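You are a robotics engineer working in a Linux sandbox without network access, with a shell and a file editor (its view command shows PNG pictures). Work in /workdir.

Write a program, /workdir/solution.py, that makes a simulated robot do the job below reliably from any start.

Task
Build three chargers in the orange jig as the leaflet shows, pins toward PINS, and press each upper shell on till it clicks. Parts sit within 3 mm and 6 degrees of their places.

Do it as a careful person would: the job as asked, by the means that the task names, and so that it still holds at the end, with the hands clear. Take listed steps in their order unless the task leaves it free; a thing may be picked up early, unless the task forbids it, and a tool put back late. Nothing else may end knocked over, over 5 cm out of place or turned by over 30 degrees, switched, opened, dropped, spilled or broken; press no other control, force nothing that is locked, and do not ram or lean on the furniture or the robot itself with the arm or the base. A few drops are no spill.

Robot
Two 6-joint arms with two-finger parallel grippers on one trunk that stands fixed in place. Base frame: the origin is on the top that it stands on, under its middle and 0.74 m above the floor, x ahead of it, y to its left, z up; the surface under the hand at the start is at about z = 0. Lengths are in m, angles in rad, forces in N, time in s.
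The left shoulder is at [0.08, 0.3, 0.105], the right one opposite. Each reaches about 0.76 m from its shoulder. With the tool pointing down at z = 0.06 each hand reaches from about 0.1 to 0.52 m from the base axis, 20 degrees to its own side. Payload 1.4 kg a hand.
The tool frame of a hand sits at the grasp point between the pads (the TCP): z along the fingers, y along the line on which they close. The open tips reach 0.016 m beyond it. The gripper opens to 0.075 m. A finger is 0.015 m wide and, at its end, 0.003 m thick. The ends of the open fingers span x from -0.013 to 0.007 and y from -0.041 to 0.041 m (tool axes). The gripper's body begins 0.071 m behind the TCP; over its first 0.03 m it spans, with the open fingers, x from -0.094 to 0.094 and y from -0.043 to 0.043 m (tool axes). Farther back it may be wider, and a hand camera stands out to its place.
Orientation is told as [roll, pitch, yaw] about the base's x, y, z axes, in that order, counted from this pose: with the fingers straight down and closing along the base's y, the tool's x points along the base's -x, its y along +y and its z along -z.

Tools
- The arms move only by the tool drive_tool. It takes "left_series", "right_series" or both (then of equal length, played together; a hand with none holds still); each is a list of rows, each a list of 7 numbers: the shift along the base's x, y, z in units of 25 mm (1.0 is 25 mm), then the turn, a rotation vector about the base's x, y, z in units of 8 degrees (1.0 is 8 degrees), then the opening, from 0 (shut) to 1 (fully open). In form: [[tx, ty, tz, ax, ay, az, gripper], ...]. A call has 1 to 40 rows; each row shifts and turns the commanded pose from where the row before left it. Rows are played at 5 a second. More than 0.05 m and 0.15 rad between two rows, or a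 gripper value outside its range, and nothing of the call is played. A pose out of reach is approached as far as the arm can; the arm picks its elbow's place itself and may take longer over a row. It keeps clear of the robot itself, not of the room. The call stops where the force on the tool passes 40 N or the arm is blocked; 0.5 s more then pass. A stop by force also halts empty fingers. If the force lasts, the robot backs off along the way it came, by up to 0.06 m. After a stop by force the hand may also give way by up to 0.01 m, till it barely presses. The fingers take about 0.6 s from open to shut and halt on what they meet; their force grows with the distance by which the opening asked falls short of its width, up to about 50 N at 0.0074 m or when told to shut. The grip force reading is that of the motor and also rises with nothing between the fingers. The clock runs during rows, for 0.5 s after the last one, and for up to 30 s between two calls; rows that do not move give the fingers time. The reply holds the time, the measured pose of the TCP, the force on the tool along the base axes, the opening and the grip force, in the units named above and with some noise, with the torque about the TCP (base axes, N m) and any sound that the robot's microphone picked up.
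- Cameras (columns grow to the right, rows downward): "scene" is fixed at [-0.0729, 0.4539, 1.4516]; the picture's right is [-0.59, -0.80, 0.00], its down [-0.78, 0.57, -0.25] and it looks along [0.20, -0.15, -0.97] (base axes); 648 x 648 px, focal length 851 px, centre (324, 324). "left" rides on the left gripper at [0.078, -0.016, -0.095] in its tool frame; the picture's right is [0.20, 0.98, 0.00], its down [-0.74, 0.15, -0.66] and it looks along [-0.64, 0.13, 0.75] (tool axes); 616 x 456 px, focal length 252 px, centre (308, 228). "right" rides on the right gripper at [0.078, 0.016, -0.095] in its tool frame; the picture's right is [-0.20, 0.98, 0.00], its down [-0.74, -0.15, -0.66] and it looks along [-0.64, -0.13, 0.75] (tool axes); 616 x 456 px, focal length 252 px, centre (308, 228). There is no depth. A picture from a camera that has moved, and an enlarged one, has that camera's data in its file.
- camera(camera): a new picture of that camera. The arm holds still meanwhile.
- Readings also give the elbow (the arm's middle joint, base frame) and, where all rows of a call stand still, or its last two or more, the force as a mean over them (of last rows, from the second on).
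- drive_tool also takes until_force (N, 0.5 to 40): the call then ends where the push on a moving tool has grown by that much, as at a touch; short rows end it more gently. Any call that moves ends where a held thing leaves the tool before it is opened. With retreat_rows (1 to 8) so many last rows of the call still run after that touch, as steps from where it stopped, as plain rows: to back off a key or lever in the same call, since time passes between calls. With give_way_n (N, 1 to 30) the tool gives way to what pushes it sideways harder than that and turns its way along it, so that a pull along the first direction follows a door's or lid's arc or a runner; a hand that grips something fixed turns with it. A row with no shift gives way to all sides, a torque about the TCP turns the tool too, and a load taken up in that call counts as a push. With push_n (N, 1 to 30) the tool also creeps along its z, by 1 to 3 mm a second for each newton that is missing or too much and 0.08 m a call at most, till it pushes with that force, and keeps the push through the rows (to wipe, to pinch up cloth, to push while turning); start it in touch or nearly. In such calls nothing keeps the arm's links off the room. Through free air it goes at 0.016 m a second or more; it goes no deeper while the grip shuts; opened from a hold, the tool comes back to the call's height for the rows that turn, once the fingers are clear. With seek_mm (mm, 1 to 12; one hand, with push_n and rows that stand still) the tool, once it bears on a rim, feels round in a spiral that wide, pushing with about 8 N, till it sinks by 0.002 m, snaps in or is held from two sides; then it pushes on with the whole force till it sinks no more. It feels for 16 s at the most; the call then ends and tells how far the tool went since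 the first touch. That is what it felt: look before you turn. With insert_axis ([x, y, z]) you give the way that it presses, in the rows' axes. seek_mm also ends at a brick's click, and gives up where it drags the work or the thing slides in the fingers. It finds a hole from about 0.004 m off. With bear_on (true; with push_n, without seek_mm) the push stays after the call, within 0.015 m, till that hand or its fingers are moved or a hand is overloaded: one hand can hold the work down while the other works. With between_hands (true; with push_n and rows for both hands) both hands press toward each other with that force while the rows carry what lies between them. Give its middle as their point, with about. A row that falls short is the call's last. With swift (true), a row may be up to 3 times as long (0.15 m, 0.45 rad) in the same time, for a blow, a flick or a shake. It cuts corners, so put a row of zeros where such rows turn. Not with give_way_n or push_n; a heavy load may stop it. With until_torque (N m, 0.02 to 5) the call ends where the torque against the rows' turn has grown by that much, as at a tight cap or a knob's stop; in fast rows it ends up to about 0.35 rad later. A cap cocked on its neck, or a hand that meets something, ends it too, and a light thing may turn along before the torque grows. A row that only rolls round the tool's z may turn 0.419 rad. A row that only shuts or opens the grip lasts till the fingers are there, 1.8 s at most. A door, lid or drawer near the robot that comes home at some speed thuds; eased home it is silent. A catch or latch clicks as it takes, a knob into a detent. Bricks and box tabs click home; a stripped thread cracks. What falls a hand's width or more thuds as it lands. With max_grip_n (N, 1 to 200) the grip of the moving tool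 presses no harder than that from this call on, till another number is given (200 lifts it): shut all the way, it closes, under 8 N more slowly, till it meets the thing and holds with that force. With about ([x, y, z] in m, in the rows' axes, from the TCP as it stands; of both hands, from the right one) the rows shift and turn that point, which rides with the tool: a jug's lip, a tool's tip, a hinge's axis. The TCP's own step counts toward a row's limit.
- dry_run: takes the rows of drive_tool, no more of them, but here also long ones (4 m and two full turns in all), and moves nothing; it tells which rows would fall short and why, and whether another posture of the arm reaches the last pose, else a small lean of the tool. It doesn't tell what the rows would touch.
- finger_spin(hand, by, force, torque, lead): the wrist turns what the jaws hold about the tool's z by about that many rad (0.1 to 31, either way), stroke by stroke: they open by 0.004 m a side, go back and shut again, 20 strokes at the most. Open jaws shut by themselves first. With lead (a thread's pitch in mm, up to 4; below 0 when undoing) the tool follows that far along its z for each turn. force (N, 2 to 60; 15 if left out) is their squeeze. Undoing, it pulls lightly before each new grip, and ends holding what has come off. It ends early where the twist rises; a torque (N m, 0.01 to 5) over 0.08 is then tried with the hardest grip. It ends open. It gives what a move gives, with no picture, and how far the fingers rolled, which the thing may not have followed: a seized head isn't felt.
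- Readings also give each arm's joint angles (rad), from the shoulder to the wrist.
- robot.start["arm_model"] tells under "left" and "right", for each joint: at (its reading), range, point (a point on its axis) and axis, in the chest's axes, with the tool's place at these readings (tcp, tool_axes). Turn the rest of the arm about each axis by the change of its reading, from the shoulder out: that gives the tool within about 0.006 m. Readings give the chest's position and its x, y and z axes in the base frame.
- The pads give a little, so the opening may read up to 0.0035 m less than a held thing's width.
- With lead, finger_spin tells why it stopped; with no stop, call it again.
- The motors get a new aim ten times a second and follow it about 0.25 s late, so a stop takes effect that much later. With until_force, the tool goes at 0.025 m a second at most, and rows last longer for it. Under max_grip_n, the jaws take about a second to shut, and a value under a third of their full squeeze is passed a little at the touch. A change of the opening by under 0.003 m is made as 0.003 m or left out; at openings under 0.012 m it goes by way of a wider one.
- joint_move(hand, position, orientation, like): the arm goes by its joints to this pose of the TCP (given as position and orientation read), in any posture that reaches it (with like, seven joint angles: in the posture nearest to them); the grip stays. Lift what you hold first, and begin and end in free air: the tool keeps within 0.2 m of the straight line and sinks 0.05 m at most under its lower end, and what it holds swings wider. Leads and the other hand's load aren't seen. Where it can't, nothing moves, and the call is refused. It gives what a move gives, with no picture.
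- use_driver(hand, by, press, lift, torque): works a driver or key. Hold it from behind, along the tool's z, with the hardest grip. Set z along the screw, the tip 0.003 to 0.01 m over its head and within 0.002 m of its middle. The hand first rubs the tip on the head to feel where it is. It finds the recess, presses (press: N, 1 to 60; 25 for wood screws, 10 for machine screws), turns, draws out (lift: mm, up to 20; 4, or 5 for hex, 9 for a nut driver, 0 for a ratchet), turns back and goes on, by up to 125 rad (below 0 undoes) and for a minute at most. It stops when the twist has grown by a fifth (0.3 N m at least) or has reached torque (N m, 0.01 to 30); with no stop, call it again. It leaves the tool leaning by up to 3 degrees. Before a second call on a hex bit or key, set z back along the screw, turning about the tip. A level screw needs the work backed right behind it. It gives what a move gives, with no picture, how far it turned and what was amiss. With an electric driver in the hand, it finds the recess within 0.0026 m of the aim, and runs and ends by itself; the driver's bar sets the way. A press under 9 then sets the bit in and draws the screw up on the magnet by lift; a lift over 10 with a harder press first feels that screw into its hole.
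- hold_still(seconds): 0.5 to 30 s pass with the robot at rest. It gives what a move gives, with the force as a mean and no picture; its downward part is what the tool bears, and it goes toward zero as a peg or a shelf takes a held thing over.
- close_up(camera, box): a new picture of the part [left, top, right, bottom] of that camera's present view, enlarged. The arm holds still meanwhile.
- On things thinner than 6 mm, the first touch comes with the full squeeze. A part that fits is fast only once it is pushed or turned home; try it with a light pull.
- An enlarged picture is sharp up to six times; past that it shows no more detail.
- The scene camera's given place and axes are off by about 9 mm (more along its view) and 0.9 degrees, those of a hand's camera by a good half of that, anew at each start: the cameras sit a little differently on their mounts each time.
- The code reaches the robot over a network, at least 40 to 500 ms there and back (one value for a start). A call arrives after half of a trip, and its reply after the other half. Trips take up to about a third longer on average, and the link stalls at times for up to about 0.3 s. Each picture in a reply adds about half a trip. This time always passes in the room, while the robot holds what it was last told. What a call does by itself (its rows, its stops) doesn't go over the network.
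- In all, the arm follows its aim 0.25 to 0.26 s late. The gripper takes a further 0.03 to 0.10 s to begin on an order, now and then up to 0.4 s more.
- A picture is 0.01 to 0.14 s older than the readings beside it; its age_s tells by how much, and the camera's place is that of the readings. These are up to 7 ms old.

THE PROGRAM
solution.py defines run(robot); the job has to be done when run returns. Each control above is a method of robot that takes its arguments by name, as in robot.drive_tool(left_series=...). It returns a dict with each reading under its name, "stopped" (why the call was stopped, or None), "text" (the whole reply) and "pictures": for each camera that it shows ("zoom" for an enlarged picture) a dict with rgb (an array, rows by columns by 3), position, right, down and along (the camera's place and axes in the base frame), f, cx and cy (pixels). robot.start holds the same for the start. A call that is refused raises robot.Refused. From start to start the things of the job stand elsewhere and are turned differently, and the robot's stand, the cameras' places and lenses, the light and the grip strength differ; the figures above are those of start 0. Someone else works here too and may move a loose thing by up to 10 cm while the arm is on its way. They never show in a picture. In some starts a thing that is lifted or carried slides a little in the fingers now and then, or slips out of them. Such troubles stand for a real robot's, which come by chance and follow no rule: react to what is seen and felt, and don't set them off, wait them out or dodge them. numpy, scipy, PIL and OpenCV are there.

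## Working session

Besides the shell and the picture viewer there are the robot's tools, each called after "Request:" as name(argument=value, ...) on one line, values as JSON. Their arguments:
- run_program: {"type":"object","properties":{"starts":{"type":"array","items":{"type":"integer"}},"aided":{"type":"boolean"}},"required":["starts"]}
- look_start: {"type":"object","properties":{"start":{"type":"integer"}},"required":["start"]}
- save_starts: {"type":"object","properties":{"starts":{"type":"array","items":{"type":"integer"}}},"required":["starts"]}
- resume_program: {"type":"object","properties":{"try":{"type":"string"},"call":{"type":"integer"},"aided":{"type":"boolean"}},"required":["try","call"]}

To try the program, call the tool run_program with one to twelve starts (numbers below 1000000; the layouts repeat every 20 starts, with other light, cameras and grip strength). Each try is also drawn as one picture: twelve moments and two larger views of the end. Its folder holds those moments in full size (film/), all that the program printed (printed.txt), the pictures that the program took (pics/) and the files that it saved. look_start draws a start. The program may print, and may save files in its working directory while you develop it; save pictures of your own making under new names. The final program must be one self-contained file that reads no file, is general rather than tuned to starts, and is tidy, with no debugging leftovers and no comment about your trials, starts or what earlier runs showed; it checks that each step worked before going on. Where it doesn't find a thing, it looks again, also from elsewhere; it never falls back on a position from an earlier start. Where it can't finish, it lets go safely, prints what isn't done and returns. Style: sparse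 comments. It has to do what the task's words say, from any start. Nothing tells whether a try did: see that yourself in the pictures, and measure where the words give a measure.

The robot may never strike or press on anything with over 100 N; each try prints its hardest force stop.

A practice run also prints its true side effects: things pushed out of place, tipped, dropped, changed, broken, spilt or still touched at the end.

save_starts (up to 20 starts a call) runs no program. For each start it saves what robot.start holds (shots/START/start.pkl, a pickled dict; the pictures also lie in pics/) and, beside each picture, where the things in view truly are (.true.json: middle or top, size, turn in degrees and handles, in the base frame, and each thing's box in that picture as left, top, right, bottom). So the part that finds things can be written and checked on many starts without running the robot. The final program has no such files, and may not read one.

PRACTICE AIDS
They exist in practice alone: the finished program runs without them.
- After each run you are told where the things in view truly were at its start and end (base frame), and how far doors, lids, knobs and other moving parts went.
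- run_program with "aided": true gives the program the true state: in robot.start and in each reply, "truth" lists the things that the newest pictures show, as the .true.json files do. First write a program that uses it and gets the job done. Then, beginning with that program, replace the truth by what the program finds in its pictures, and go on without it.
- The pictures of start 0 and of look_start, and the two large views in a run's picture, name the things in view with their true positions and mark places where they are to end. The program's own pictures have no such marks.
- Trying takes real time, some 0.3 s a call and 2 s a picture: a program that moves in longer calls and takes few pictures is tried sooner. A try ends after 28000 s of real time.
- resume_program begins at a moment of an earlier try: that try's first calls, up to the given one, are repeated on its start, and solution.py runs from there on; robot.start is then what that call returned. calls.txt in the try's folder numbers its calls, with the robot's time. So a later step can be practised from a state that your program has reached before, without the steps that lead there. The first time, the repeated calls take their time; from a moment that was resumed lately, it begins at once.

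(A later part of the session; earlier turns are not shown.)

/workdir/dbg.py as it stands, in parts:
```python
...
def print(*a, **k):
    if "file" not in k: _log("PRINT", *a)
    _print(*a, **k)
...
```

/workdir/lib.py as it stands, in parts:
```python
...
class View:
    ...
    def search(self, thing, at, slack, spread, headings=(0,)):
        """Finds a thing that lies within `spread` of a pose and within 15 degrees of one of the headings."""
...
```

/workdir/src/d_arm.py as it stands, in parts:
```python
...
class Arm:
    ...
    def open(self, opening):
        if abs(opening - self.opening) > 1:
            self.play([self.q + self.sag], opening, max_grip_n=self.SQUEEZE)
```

View /workdir/runs/019_start31/film.png

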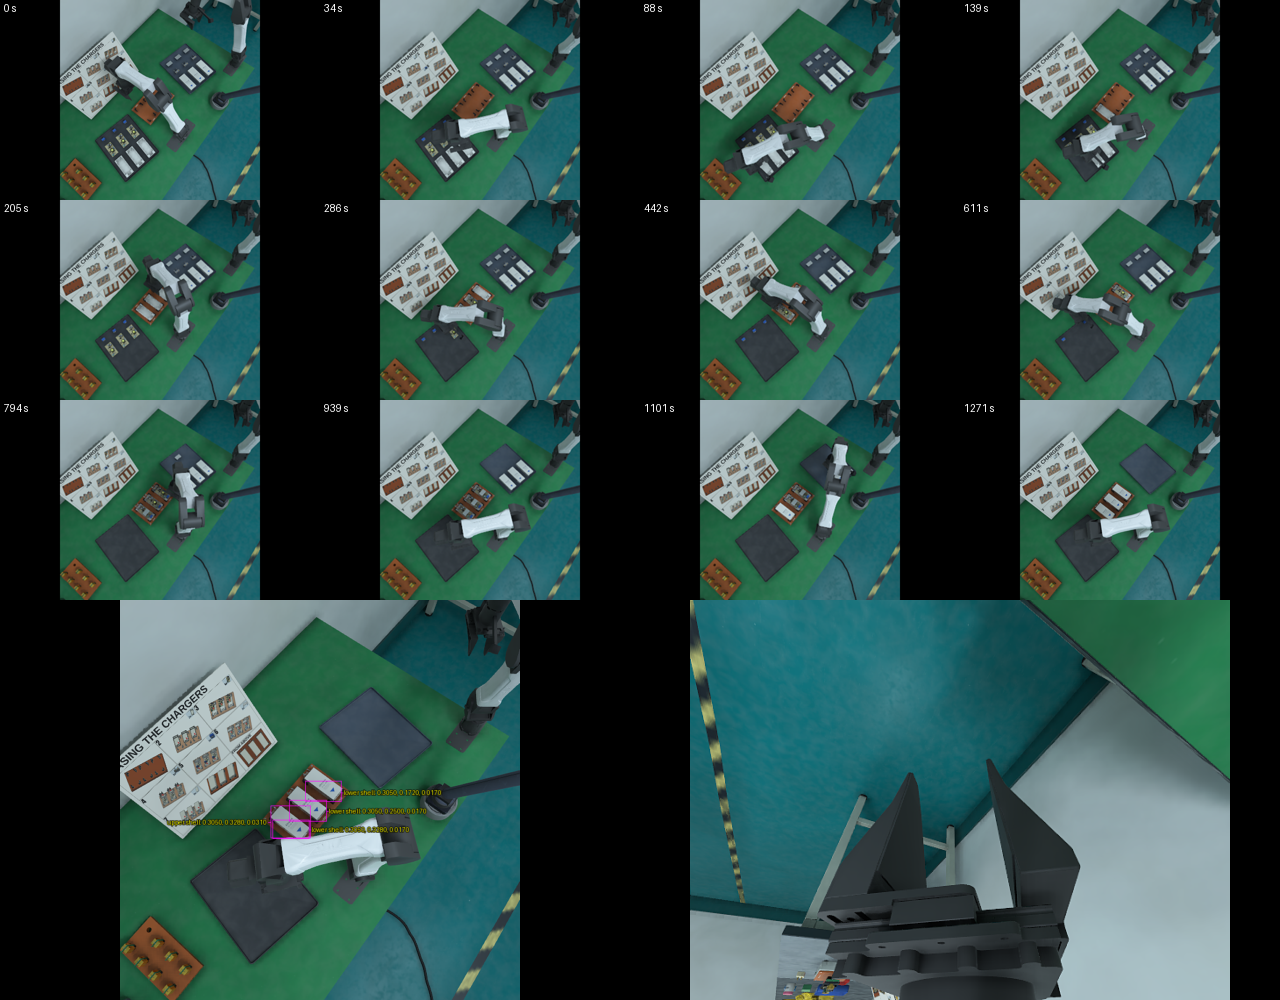

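```bash
cd /workdir; sed -n 1139,1236p runs/019_start31/log.txt | grep -vE "fit #.* jig" | awk '{$2=""; print}' | cut -c1-170
```

```text
512  INSERT left 0
513  l move31 111111 at [304. 327.6 65.4] miss -0.5 2.0 1.6 1 -3 3 | dq [-7. -5. -2. 4. 1. -4.] sag [-4. -7. -8. 12. -1. -5.] F [1.3, -1.1, 0.5] w 45.9
514  fit #514 upper shell 0.90/169 at [303.45 326.02 46.31] d 0.1 -0.1 -0.1 -5 3 1
514  bay 0 upper shell off 0.2 -3.4 23.7 -1 -0 -7 grip -0.4 0.0 0.2 0 11 0
515  l move3 111111 at [303. 329.4 55.4] miss 0.6 0.1 0.5 1 6 -0 | dq [ 1. 7. -9. 8. 2. 0.] sag [ -4. -5. -11. 12. -1. -5.] F [-1.5, -1.1, 2.2] w 45.9
516  fit #516 upper shell 0.89/172 at [303.16 329.02 36.97] d 0.1 -0.1 -0.1 -5 3 1
516  bay 0 upper shell off -0.2 -0.4 14.3 -0 -7 1 grip -0.4 0.0 0.2 0 11 0
517  l move0 010101 at [305. 328.9 52.2] miss -1.2 0.4 -1.1 -2 10 -2 | dq [-2. 6. -1. 5. -1. -4.] sag [ -4. -5. -11. 12. -1. -5.] F [-0.3, -0.6, 1.4] w 45.9
518  l move7 111111 at [304. 329. 44.7] miss -0.4 0.5 -6.5 -1 9 1 | dq [ -2. 16. 11. -18. 0. -1.] sag [ -4. -5. -11. 12. -1. -5.] F [0.3, 0.7, 7.9] w 45.9
519  fit #519 upper shell 0.40/150 at [302.71 329.41 25.38] d -0.9 -0.0 -1.1 4 16 2
519  best #519 upper shell 0.84/199 at [302.21 329.38 27.51] d -1.4 -0.1 1.0 -3 112 2
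519  bay 0 upper shell off -1.0 -0.1 4.8 -3 104 3 grip 0.2 0.0 1.1 -3 -101 2
519  SEATED False -1.0 -0.1 4.8 -3 104 3
520  l move8 111111 at [303.2 329.5 58.4] miss -0.2 0.0 1.6 -1 4 0 | dq [-1. 1. -8. 10. -1. -0.] sag [ -4. -5. -11. 12. -1. -5.] F [-0.5, -0.4, -0.8] w 45.9
521  fit #521 upper shell 0.91/183 at [302.85 329.95 39.27] d -0.0 -0.0 0.0 -1 1 -0
521  bay 0 upper shell off -0.4 0.5 16.6 1 0 3 grip 0.2 0.0 1.1 -3 -101 2
522  l move0 111111 at [303.9 329.4 54.4] miss -0.9 0.1 0.5 -3 7 -0 | dq [-2. 3. -5. 9. -2. -2.] sag [ -5. -4. -12. 12. -2. -5.] F [0.0, 0.5, 0.9] w 45.9
523  l move0 000100 at [303.7 329.7 54.5] miss -0.7 -0.4 -0.1 2 4 -1 | dq [ 3. 1. -0. 3. 2. 2.] sag [ -5. -4. -12. 12. -2. -5.] F [1.5, 1.3, 1.2] w 45.9
524  l move0 000100 at [303.7 329.6 54.5] miss -0.8 0.0 -0.0 -0 3 0 | dq [-0. 0. -0. 3. -0. -0.] sag [ -5. -4. -12. 12. -2. -5.] F [1.3, 0.1, 0.7] w 45.9
525  l move0 000100 at [303.7 329.9 54.3] miss -0.8 -0.4 0.2 -0 3 0 | dq [ 1. -0. -0. 4. 0. 1.] sag [ -5. -4. -12. 12. -2. -5.] F [1.0, 0.4, -0.1] w 45.9
526  l move0 010100 at [303.5 330. 54.3] miss -0.6 -0.2 0.7 -0 -1 0 | dq [ 0. -5. 1. 2. -0. 0.] sag [ -5. -5. -12. 12. -2. -5.] F [-0.2, -1.2, -0.7] w 45.9
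527  l move0 000001 at [303.6 329.4 54.3] miss -0.1 0.4 0.0 -1 0 -2 | dq [-2. -0. 0. 0. -2. -4.] sag [ -5. -5. -12. 12. -2. -6.] F [-2.6, -1.1, -0.2] w 45.9
528  l move0 000001 at [304.4 329.8 54.3] miss -0.8 -0.3 -0.1 -0 5 1 | dq [ 1. 2. -1. 5. 1. 2.] sag [ -5. -5. -12. 12. -2. -6.] F [1.0, -0.6, 0.4] w 45.9
529  fit #529 upper shell 0.87/191 at [304.75 330. 36.62] d -0.0 -0.0 0.0 -1 1 0
529  bay 0 upper shell off 1.5 0.6 13.9 1 -9 3 grip 0.2 0.0 1.1 -3 -101 2
530  l move0 100100 at [303.5 329.4 53.8] miss -0.5 0.2 0.7 -1 2 -0 | dq [-1. -1. -2. 5. -1. -1.] sag [ -5. -5. -12. 12. -2. -6.] F [1.9, 0.5, 1.1] w 45.9
531  l move0 000001 at [303.6 329.5 53.7] miss -0.1 -0.0 0.1 0 -0 0 | dq [ 0. -1. 0. 0. 0. 1.] sag [ -5. -5. -12. 12. -2. -6.] F [1.2, 0.3, 0.2] w 45.9
532  l move0 010100 at [303.7 329.5 54.5] miss -0.8 -0.1 0.4 -2 0 -0 | dq [-1. -3. 1. 3. -2. -1.] sag [ -5. -6. -12. 12. -2. -6.] F [3.3, 1.4, 0.6] w 45.9
533  l move0 000100 at [303.2 329.8 53.8] miss -0.2 -0.4 0.7 2 1 -2 | dq [ 3. -1. -2. 4. 2. 1.] sag [ -5. -6. -12. 12. -2. -6.] F [2.1, -0.4, 0.5] w 45.9
534  l move0 000001 at [303.3 329.7 53.5] miss -0.1 0.0 0.3 -0 0 4 | dq [-0. -1. -1. 1. 0. 3.] sag [ -5. -6. -12. 12. -2. -5.] F [-1.1, -0.1, 0.2] w 45.9
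535  l move0 010001 at [304.4 330.1 53.5] miss -0.9 -0.6 0.7 -0 3 -5 | dq [ 2. -2. -1. 6. -0. -3.] sag [ -5. -7. -12. 12. -2. -5.] F [1.2, -1.1, -0.3] w 45.9
536  fit #536 upper shell 0.91/184 at [304.59 329.81 35.47] d -0.0 0.0 0.0 0 1 0
536  bay 0 upper shell off 1.3 0.4 12.8 2 -11 4 grip 0.2 0.0 1.1 -3 -101 2
537  l move0 010100 at [303.6 330. 54.7] miss -0.8 -0.4 0.1 -1 4 -0 | dq [ 1. 0. -1. 5. -0. 1.] sag [ -5. -7. -12. 12. -2. -5.] F [3.7, 0.2, 0.7] w 45.9
538  l move0 100100 at [303.5 328.9 54.7] miss -0.7 0.7 0.1 1 1 2 | dq [-3. -2. 2. 1. 1. -0.] sag [ -6. -7. -12. 12. -2. -5.] F [2.8, 1.8, 0.5] w 45.9
539  l move0 100000 at [303.7 329.8 54.5] miss -0.3 -0.3 0.1 -2 2 0 | dq [-0. 1. -1. 3. -2. 0.] sag [ -6. -7. -12. 12. -2. -5.] F [2.7, 0.5, 0.3] w 45.9
540  l move0 000100 at [303. 329.8 54.4] miss -0.2 -0.1 0.2 1 1 -2 | dq [ 1. -0. -0. 1. 0. -1.] sag [ -6. -7. -12. 12. -2. -5.] F [1.5, 0.0, 0.9] w 45.9
541  fit #541 upper shell 0.90/185 at [303.52 329.78 36.63] d -0.0 -0.0 0.0 -0 1 0
541  bay 0 upper shell off 0.3 0.3 13.9 3 -11 4 grip 0.2 0.0 1.1 -3 -101 2
542  l move0 010100 at [303. 329.8 51.1] miss 0.0 -0.0 -0.7 -2 7 0 | dq [-1. 7. -4. 3. -1. -0.] sag [ -6. -7. -12. 12. -2. -5.] F [-1.0, 0.0, 0.7] w 45.9
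543  l move7 111111 at [303.1 329.8 44. ] miss 0.1 -0.3 -6.6 -1 6 -1 | dq [ 1. 15. 14. -23. 0. 0.] sag [ -6. -7. -12. 12. -2. -5.] F [-0.4, 0.0, 7.3] w 45.9
544  fit #544 upper shell 0.37/201 at [303.36 330. 26.4 ] d -0.5 -0.0 -0.7 0 -8 2
544  best #544 upper shell 0.90/188 at [302.25 330.02 27.88] d -1.6 -0.0 0.8 -1 116 0
544  bay 0 upper shell off -1.0 0.5 5.2 -0 108 4 grip 0.6 0.0 1.9 -4 -216 2
544  SEATED False -1.0 0.5 5.2 -0 108 4
545  l move8 111111 at [304.1 330.2 59.1] miss -1.5 -0.8 0.0 -3 7 -3 | dq [ 1. 0. -1. 8. -3. -2.] sag [ -6. -7. -12. 12. -2. -5.] F [2.7, 0.4, 1.7] w 45.9
546  fit #546 upper shell 0.87/186 at [304.21 329.98 40.72] d 0.0 0.0 -0.0 1 0 0
546  bay 0 upper shell off 0.9 0.5 18.0 2 -4 0 grip 0.6 0.0 1.9 -4 -216 2
547  l move1 111111 at [304.2 328.8 54.1] miss -0.8 0.7 -0.0 -0 7 2 | dq [-3. 4. -4. 7. 0. -1.] sag [ -7. -6. -12. 12. -2. -6.] F [-3.6, 1.0, -1.1] w 45.9
548  l move0 100100 at [303.9 330.1 54. ] miss -0.5 -0.7 -0.0 -1 3 -2 | dq [ 2. 1. -1. 4. -1. 0.] sag [ -6. -6. -12. 12. -2. -6.] F [2.5, -0.4, 0.9] w 45.9
549  l move0 100000 at [304.5 329.3 54. ] miss -0.5 0.4 0.0 -1 2 2 | dq [-2. 0. -0. 2. -1. -0.] sag [ -7. -6. -12. 12. -2. -6.] F [1.4, 1.0, 0.9] w 45.9
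550  l move0 000101 at [304.3 329.6 54. ] miss -0.9 -0.4 -0.2 0 3 -5 | dq [ 1. -1. 1. 3. -0. -3.] sag [ -7. -6. -12. 12. -2. -6.] F [0.8, 0.6, -0.6] w 45.9
551  l move0 000100 at [303.8 329.8 54. ] miss -0.5 -0.2 -0.1 -1 4 0 | dq [ 1. 2. -2. 4. 0. 1.] sag [ -7. -6. -12. 12. -2. -6.] F [3.9, 0.2, 0.1] w 45.9
552  fit #552 upper shell 0.86/191 at [304.58 330.04 36.63] d 0.0 0.0 -0.0 1 0 0
552  bay 0 upper shell off 1.3 0.6 14.0 2 -7 4 grip 0.6 0.0 1.9 -4 -216 2
553  l move0 110000 at [303.2 329.6 49.7] miss -0.2 -0.1 0.6 -2 3 -1 | dq [-1. 1. -4. 5. -2. -1.] sag [ -7. -6. -12. 12. -2. -6.] F [-1.6, 0.5, 1.1] w 45.9
554  l move6 111111 at [304.8 330.8 42.5] miss -1.2 -1.5 -6.0 0 11 -3 | dq [ 7. 12. 13. -15. 3. 3.] sag [ -7. -6. -12. 12. -2. -6.] F [-1.9, -1.2, 6.3] w 45.9
555  fit #555 upper shell 0.89/183 at [306.45 330.32 26.47] d 0.1 -0.0 -0.0 0 -11 -0
555  bay 0 upper shell off 3.2 0.9 3.8 -0 -24 2 grip 0.6 0.1 1.9 -3 -206 2
555  SEATED False 3.2 0.9 3.8 -0 -24 2
556  l move4 111111 at [301. 330.1 58.6] miss 1.7 -0.5 0.8 -0 -2 -2 | dq [ 3. 4. -6. 1. -0. 1.] sag [ -7. -6. -12. 12. -2. -6.] F [1.6, 1.3, -0.2] w 45.9
557  fit #557 upper shell 0.91/183 at [300.72 330.73 40.78] d 0.0 0.0 -0.0 1 -0 -0
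557  bay 0 upper shell off -2.6 1.2 18.1 2 5 3 grip 0.6 0.1 1.9 -3 -206 2
558  l move1 111111 at [302.8 330.5 53.9] miss -0.9 -1.0 0.2 -2 5 -1 | dq [ 3. 1. -3. 7. -0. 2.] sag [ -6. -5. -12. 12. -2. -6.] F [-2.6, -0.2, -0.5] w 45.9
559  l move0 100100 at [302.1 330.6 54.3] miss -0.2 -0.9 -0.4 -2 3 -3 | dq [ 2. 2. -1. 2. -2. -0.] sag [ -5. -5. -12. 12. -2. -6.] F [1.3, 0.0, 0.2] w 45.9
560  l move0 100001 at [302.9 329.3 54.2] miss -0.8 0.4 0.0 -3 3 3 | dq [-4. 0. -1. 4. -3. -1.] sag [ -6. -5. -12. 12. -2. -6.] F [-0.1, 1.3, 0.8] w 45.9
561  l move0 100100 at [302.3 330.5 53.8] miss -0.4 -1.1 0.3 -1 1 -3 | dq [ 4. -1. -1. 3. 0. 1.] sag [ -5. -5. -12. 12. -2. -6.] F [2.1, -0.8, 0.1] w 45.9
562  l move0 100001 at [302.5 329.7 53.4] miss -0.2 -0.0 0.4 -1 -1 2 | dq [-1. -2. 0. 1. -0. 2.] sag [ -5. -5. -12. 12. -2. -6.] F [-1.2, 0.6, -0.6] w 45.9
563  l move0 010100 at [302.1 329.9 54.5] miss -0.3 -0.3 -0.2 -1 -0 -0 | dq [ 0. -2. 2. -1. -1. 0.] sag [ -5. -6. -12. 12. -2. -6.] F [2.3, 0.6, 0.5] w 45.9
564  fit #564 upper shell 0.90/185 at [303.17 329.74 36.94] d 0.0 0.1 -0.0 -0 -1 1
564  bay 0 upper shell off -0.1 0.2 14.3 6 -5 -1 grip 0.6 0.1 1.9 -3 -206 2
565  l move0 010000 at [301.6 329.9 49.7] miss -0.0 -0.4 0.6 1 3 -2 | dq [ 2. 2. -5. 6. 1. -0.] sag [ -5. -6. -12. 12. -2. -6.] F [-1.6, 0.4, -0.4] w 45.9
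566  l move6 111111 at [302.2 330.1 39.2] miss -0.3 -0.6 -2.6 -3 5 -2 | dq [ 1. 7. 5. -6. -2. -0.] sag [ -5. -6. -12. 12. -2. -6.] F [-1.3, -1.9, 4.6] w 45.9
567  fit #567 upper shell 0.99/172 at [303.31 329.68 22.87] d 0.0 0.0 -0.0 -2 -0 1
567  bay 0 upper shell off 0.0 0.2 0.2 2 -6 -0 grip 0.6 0.1 1.9 -3 -206 2
567  SEATED True 0.0 0.2 0.2 2 -6 -0
567  RELEASE left
568  l open 53.1 -> 52.8 0.1
569  l move6 111111 at [302.4 331.2 62.1] miss 0.8 -1.1 2.4 0 -2 -2 | dq [ 5. -1. -8. 8. 1. 3.] sag [ -5. -6. -12. 12. -2. -6.] F [0.1, -0.9, -1.4] w 52.8
570  bay 0 upper shell off 0.0 0.2 0.2 2 -6 -0
570  fit #570 upper shell 0.99/193 at [303.33 329.61 22.89] d 0.0 -0.1 0.0 -5 6 3
570  SEATED True 0.1 0.1 0.2 -2 -0 3
570  CLOSE left 0
```

```bash
cd /workdir; python ov.py 019_start31 513 516 519 544 555 567 -r
```

```text
Traceback (most recent call last):
  File "/workdir/ov.py", line 41, in <module>
    img = cv2.resize(r.raw(n)["rgb"], None, fx=k, fy=k, interpolation=cv2.INTER_CUBIC)
                     ~~~~~^^^
  File "/workdir/ov.py", line 14, in raw
    (key, p), = rep["pictures"].items()
    ^^^^^^^^^
ValueError: not enough values to unpack (expected 1, got 0)
```

View /workdir/tmp/ov.png

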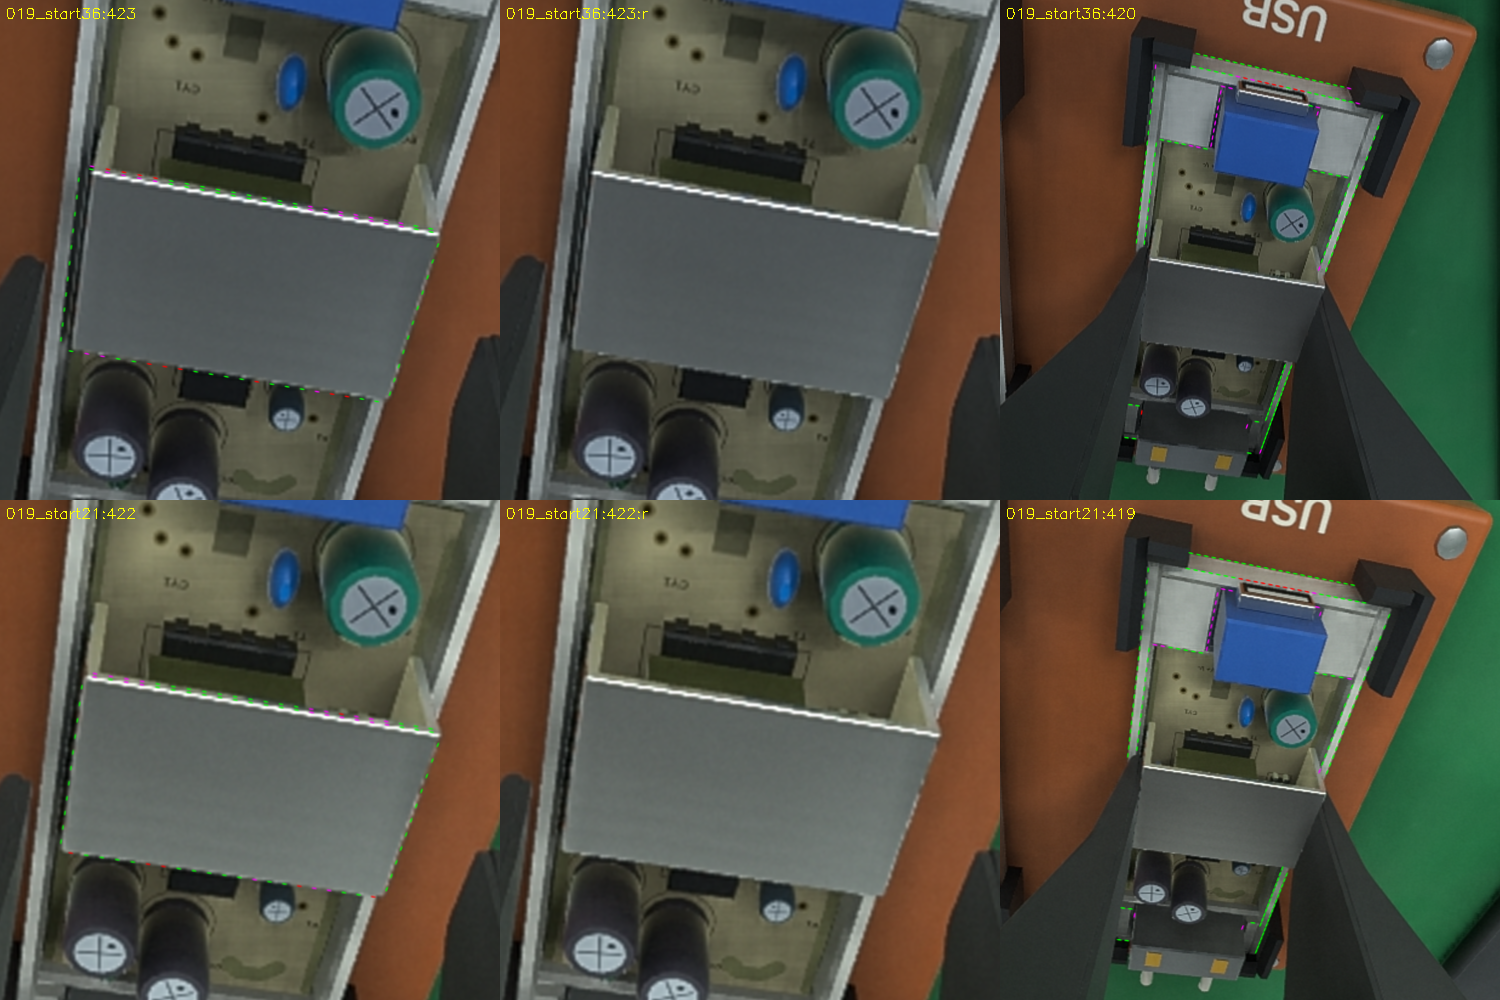

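```bash
cd /workdir; python ov.py 019_start31 519 544 555 567 -r; for s in 20 24 29 31; do echo == $s; awk '/PICK.*upper/{p=1} p' runs/019_start$s/log.txt | grep -B3 -E "SEATED" | grep -E "SEATED" | awk '{$2=""; print}' | tr '\n' ';' | sed 's/SEATED //g'; echo; done
```

```text
== 20
477  False 0.0 -3.6 9.4 -24 -3 -2;488  False -0.2 -3.5 9.5 -26 -1 -1;498  False 0.8 -3.4 9.5 -21 -5 4;506  True -0.3 0.1 0.2 -1 -22 1;509  True -0.1 0.0 0.1 -5 0 -1;535  True -0.3 -0.3 0.2 0 6 -2;538  True -0.2 -0.5 0.1 -3 -2 -3;580  False -1.4 0.5 2.4 -8 40 2;592  True 0.3 -0.0 -0.1 -2 5 -0;595  True 0.0 0.1 -0.0 -4 -2 -1;
== 24
798  False 1.4 2.1 10.7 15 -1 -2;832  False -0.0 2.7 10.9 22 0 -4;846  False 0.3 2.4 11.0 25 -5 -5;858  False 0.9 1.8 11.1 25 -7 -3;867  False 1.2 1.9 10.6 12 1 -4;883  False 1.3 1.3 11.1 19 -16 -2;913  False 0.1 0.4 10.6 13 -7 0;924  True -0.2 0.3 -0.0 3 -2 -0;927  True -0.2 0.3 -0.1 7 -1 -1;957  True -0.3 -0.1 0.1 0 -3 3;960  True -0.1 0.2 -0.0 4 -2 1;1009  False -1.3 -0.4 3.0 -4 31 4;1020  False -1.3 -0.1 2.0 -3 51 3;1046  False -1.5 -0.2 5.0 -3 106 2;1054  False -1.4 -0.0 1.8 0 52 0;1065  False -1.4 0.0 4.9 -5 107 -1;1072  False -0.7 -0.2 4.9 -0 109 4;
== 29
466  False -1.8 0.8 3.4 8 20 1;478  False 0.9 2.1 11.1 19 6 -5;491  False 2.2 0.9 11.0 13 0 -1;499  False -2.3 0.6 3.1 5 21 -0;509  False 1.8 2.5 11.2 21 -2 0;522  False 0.9 1.5 11.1 19 -1 1;549  False -0.4 0.0 3.4 0 21 -7;556  False 0.2 1.2 10.9 12 -0 3;568  False 0.7 1.1 10.9 17 -1 -2;577  False -2.1 0.4 2.9 10 26 2;584  False 0.8 1.7 10.9 14 -4 0;594  False 0.8 0.0 10.8 12 -10 -1;616  False -2.1 0.5 3.0 4 27 1;626  False -1.6 -0.1 2.2 5 41 -1;635  False 1.2 1.2 11.0 18 1 -2;653  False 1.1 1.5 10.9 12 -4 2;669  False -0.4 0.4 10.9 8 -4 -1;696  True 0.0 -0.6 0.1 7 6 3;699  True 0.1 -0.6 0.0 2 -2 5;755  False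 -1.2 0.4 5.2 16 105 1;789  False -1.4 -0.0 5.0 8 104 -2;809  True 0.1 -0.2 1.5 5 -6 1;812  True -0.2 -0.4 0.1 4 -0 1;861  True 0.2 0.3 -0.1 3 -2 4;864  True 0.3 0.3 -0.0 -2 -2 5;
== 31
519  False -1.0 -0.1 4.8 -3 104 3;544  False -1.0 0.5 5.2 -0 108 4;555  False 3.2 0.9 3.8 -0 -24 2;567  True 0.0 0.2 0.2 2 -6 -0;570  True 0.1 0.1 0.2 -2 -0 3;606  False -1.2 -0.4 1.9 5 48 5;619  False -0.7 -0.2 1.9 7 52 3;630  False 2.3 0.3 3.1 4 -37 -0;638  True -0.2 0.1 0.2 1 -0 -3;641  True -0.1 0.1 0.1 -1 1 -4;679  True -0.2 -0.2 0.1 -1 0 -0;682  True -0.1 -0.1 0.3 1 2 -1;
```

View /workdir/tmp/ov.png

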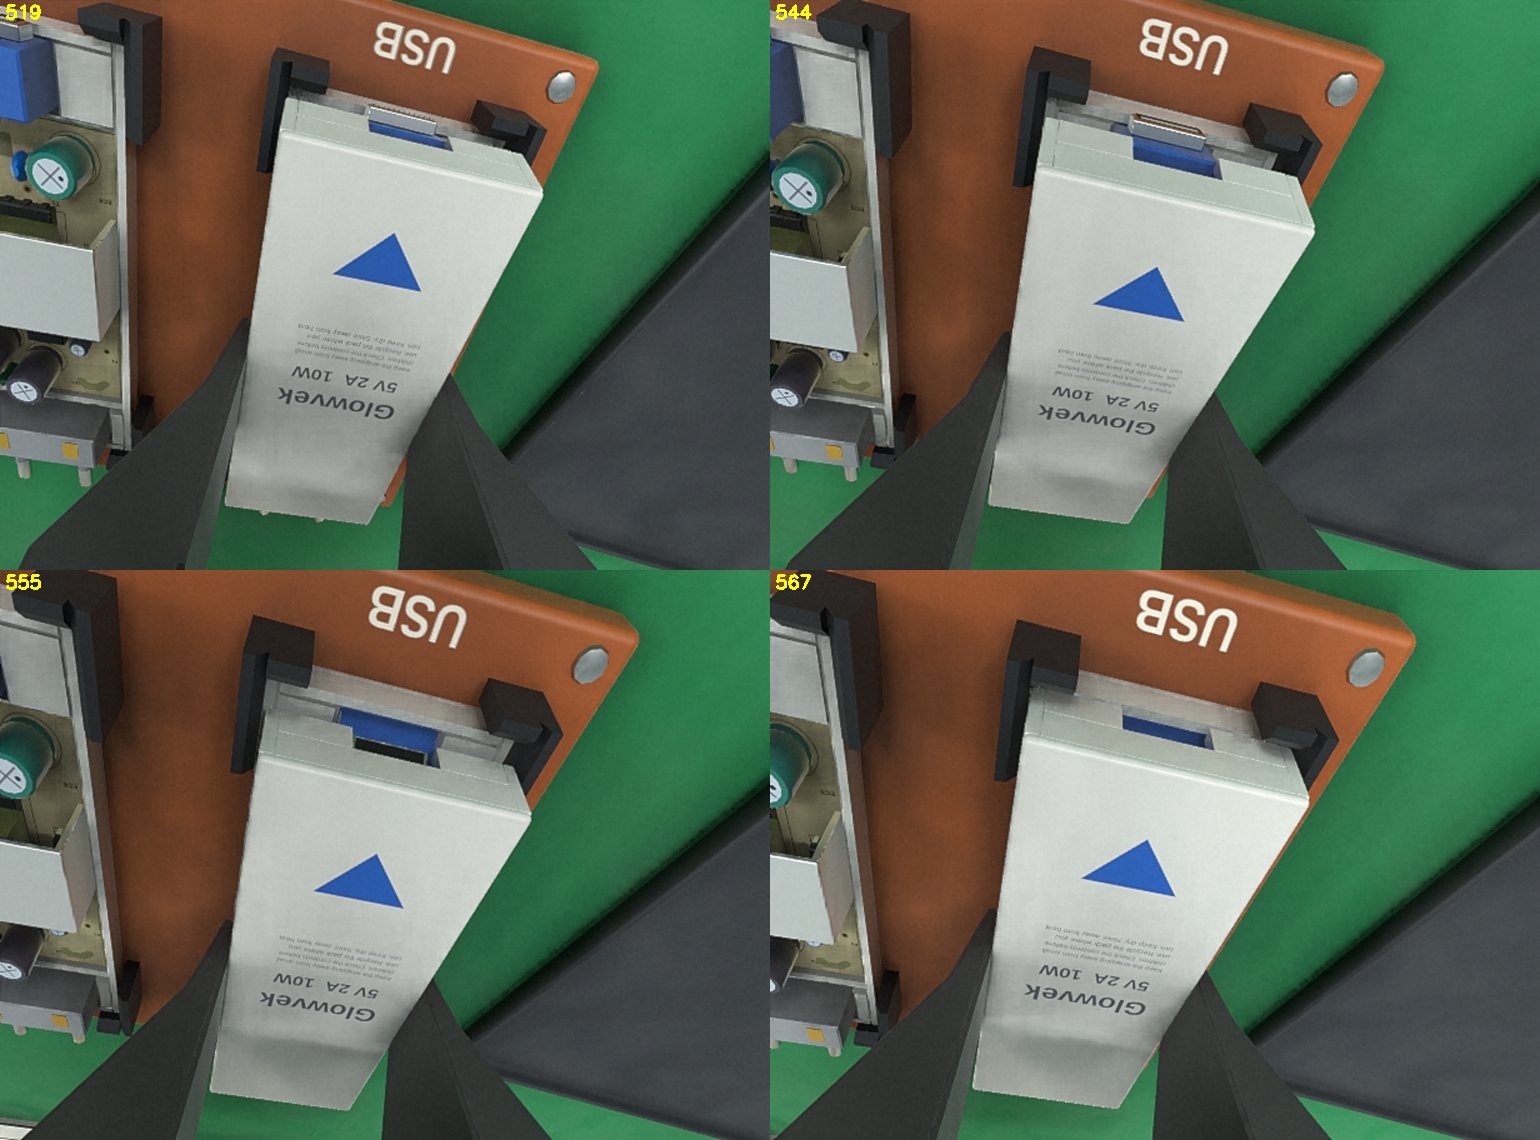

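```bash
cd /workdir; cat > tmp/sag.py <<'E'
import re,glob,sys,numpy as np,collections
np.set_printoptions(precision=2,suppress=True,linewidth=200)
run=sys.argv[1]
for f in sorted(glob.glob(f'runs/{run}_*/log.txt')):
    S=collections.defaultdict(list)
    for l in open(f):
        m=re.search(r' ([lr]) move(\d+) (\d+) at .*dq \[(.*?)\] sag \[(.*?)\]',l)
        if m: S[m[1]].append((np.array(m[5].split(),float),np.array(m[4].split(),float),int(m[2]),np.array(list(m[3]),int)))
    for a,v in S.items():
        s=np.array([x[0] for x in v]); 
        if len(s)<40: continue
        idle=np.array([np.where(x[3]==0,x[1],np.nan) for x in v if x[2]==0])
        act=np.array([np.where(x[3]==1,x[1],np.nan) for x in v if x[2]==0])
        print(f[5:16],a,len(s),'sat%',(100*(abs(s)>=12).mean(0)).round().astype(int),'end',s[-1].astype(int),'idle rms',np.sqrt(np.nanmean(idle**2,0)).round(1),'act',np.sqrt(np.nanmean(act**2,0)).round(1))
E
python tmp/sag.py 019 2>/dev/null
```

```text
019_start20 l 278 sat% [0 1 2 1 4 0] end [-2 -3 -7  9  8 -1] idle rms [1.8 1.7 1.9 2.5 1.4 1.8] act [2.6 4.2 8.5 5.2 4.1 3.5]
019_start21 l 241 sat% [0 0 0 0 0 0] end [-4 -4  3  1 -3 -9] idle rms [1.7 1.2 2.  1.9 1.5 1.5] act [2.  3.7 5.7 3.5 2.4 2.8]
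019_start21 r 59 sat% [0 0 0 0 0 0] end [ 2 -4 10 -6  0  4] idle rms [2.4 0.8 1.7 3.  0.6 1.7] act [3.  2.8 6.1 3.3 4.2 4. ]
019_start23 l 249 sat% [0 3 4 1 0 0] end [ 6  5 -2 -8  1  5] idle rms [1.8 1.  2.2 2.  1.1 2.1] act [1.9 4.7 4.9 3.4 1.5 2.6]
019_start24 l 464 sat% [ 0  7 32  2  0  0] end [-1 -4  6 -6 -3 -2] idle rms [1.5 1.2 3.  3.  1.4 1.4] act [1.9 3.8 7.3 4.6 2.3 2.9]
019_start24 r 207 sat% [ 4  3  7 10 10  0] end [-12  -8 -10  12 -12 -10] idle rms [1.4 1.3 3.9 3.9 1.6 1. ] act [1.9 5.1 6.  6.2 3.5 2.4]
019_start25 l 125 sat% [ 0 10  0  0  0  0] end [-3 -5  9 -9 -3 -2] idle rms [1.1 1.6 3.5 3.5 1.5 2. ] act [1.6 4.6 5.7 5.6 1.6 2.4]
019_start25 r 170 sat% [0 0 3 0 0 0] end [-2  6 -1 -8 -2 -2] idle rms [1.1 0.9 1.5 1.8 1.4 1.2] act [2.4 4.1 4.  3.7 2.1 3. ]
019_start29 l 175 sat% [0 0 1 0 0 0] end [-6  5  3 -4 -4 -6] idle rms [1.1 1.2 1.9 2.  1.1 1.2] act [2.6 3.8 4.4 3.3 2.3 2.7]
019_start29 r 341 sat% [ 4 24  2  3 17  0] end [ -8   6  -7  -4 -12   6] idle rms [2.1 5.1 5.9 3.2 1.8 1.4] act [3.2 8.3 7.  7.4 3.8 2.9]
019_start31 l 355 sat% [ 0 18 14 25  1  0] end [ -4 -10   0   9   3  -2] idle rms [1.8 1.6 2.1 2.7 1.7 1.4] act [2.3 5.2 8.4 3.8 3.2 3. ]
019_start32 l 146 sat% [ 0  0 21 38  0  0] end [ -9  -2  10 -12  -1 -10] idle rms [1.1 1.3 2.7 2.9 1.4 1. ] act [nan 4.2 4.8 2.7 2.  4. ]
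019_start32 r 722 sat% [ 0 54 51 72 17  1] end [-4  9  5 -5 -8 -1] idle rms [ 1.5  9.  13.8 13.3  4.6  1.5] act [ 2.8 10.7 11.3 29.3 12.5  2.9]
019_start34 l 269 sat% [ 0 59 20 59 54  0] end [ -5  12   4 -12   8  -4] idle rms [ 1.4 10.3  8.4 13.5  5.8  1.1] act [ 1.9 18.   8.3 27.   8.9  2.5]
019_start36 l 299 sat% [0 0 2 0 0 0] end [-5  5 -7  9 -3 -6] idle rms [1.9 1.1 1.8 1.9 1.3 1.9] act [1.8 4.2 5.8 3.2 2.9 2.7]
019_start36 r 43 sat% [0 0 0 0 0 0] end [-1  1 -8  4 -3  3] idle rms [2.4 0.7 2.  0.  2.  0.6] act [0.7 5.  6.6 5.2 1.9 2.9]
019_start38 l 171 sat% [0 0 0 0 0 0] end [-5  1  2 -3 -1 -5] idle rms [1.1 1.1 2.1 2.5 1.2 1.1] act [1.2 2.8 5.  4.3 2.2 2.3]
019_start38 r 1390 sat% [ 4 84  5 75 58 12] end [ 8  7  8 -1 -3  7] idle rms [ 1.  12.2  5.2  6.6  2.4  0.9] act [ 2.6 16.4  6.4 12.4  7.1  3.1]
019_start39 l 69 sat% [0 0 0 0 0 0] end [ 1 -2  2  3 -1 -2] idle rms [0.4 1.3 1.1 1.8 0.7 1. ] act [2.5 3.  nan 3.4 4.1 2.3]
```

```bash
cd /workdir; cat > tmp/ins.py <<'E'
"""per kind: attempts at seating, and offsets in failed ones"""
import re,glob,sys,numpy as np,collections
run=sys.argv[1]; ok=collections.Counter(); bad=collections.defaultdict(list); first=collections.Counter(); n=collections.Counter()
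for f in sorted(glob.glob(f'runs/{run}_*/log.txt')):
    kind=None; rel=True
    for l in open(f):
        m=re.search(r'PICK \w+ (\w+)',l)
        if m: kind=m[1]
        if 'INSERT' in l: rel=False; k=0; n[kind]+=1
        if 'RELEASE' in l: rel=True
        m=re.search(r'SEATED (\w+) (.*)',l)
        if m and not rel:
            if m[1]=='True': ok[kind]+=1; first[kind]+=k==0
            else: bad[kind].append(f[14:f.index('/log')]+':'+l.split()[0]+' '+m[2])
            k+=1
for k in n:
    print(k,'inserts',n[k],'ok',ok[k],'first go',first[k],'failed attempts',len(bad[k]))
    if k in sys.argv[2:]: print('  '+'\n  '.join(bad[k]))
E
python tmp/ins.py 019 lower board pin port
```

```text
lower inserts 40 ok 33 first go 32 failed attempts 1
  25:114 3.4 0.8 8.7 28 -150 7
board inserts 33 ok 32 first go 24 failed attempts 19
  21:165 2.8 0.0 2.1 -2 -83 -2
  23:124 1.3 -0.7 3.3 -13 -77 -10
  23:131 2.3 -0.2 1.6 1 -85 2
  23:141 2.9 -0.3 1.7 -2 -55 9
  24:168 2.1 -0.5 1.9 -1 -84 -1
  24:180 0.5 -1.1 5.3 -13 -29 1
  24:197 2.1 -0.5 3.7 -2 -50 -7
  24:238 2.6 -0.8 4.3 -11 -106 -6
  34:132 2.3 -0.5 2.2 -10 -85 -1
  34:148 1.8 0.0 1.4 -2 -67 6
  34:266 -0.5 -0.9 18.1 -11 -4 2
  34:300 -0.7 -0.8 17.8 -2 -6 2
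  34:334 -0.9 -0.7 16.4 -15 -16 -2
  34:368 -4.6 -0.7 16.5 -11 -16 7
  34:402 -10.8 1.7 17.3 -1 -2 23
  34:436 -9.4 -0.2 17.7 1 23 24
  36:110 2.3 0.5 2.8 -1 -59 5
  36:152 1.9 -0.1 2.2 -1 -61 6
  38:122 1.0 -0.9 3.8 -13 -65 -2
pin inserts 30 ok 30 first go 29 failed attempts 1
  36:299 2.5 -0.1 -0.5 -2 -31 2
port inserts 31 ok 30 first go 26 failed attempts 10
  20:323 2.1 -0.3 5.0 4 -10 -2
  24:440 1.9 -0.9 6.3 -13 -1 -4
  24:496 2.6 -2.8 7.0 -15 -15 2
  24:552 1.1 0.0 7.6 -6 -8 1
  24:562 2.7 -1.2 7.8 -13 -20 -3
  24:585 2.5 -1.4 7.9 -10 -19 -5
  24:608 3.6 -1.5 8.5 -14 12 -9
  24:631 0.9 -1.3 7.8 -9 -14 -10
  24:640 1.0 -0.6 7.3 -5 -7 -0
  31:302 2.3 -0.9 5.0 0 -9 -1
heat inserts 40 ok 27 first go 23 failed attempts 60
upper inserts 15 ok 11 first go 4 failed attempts 42
```

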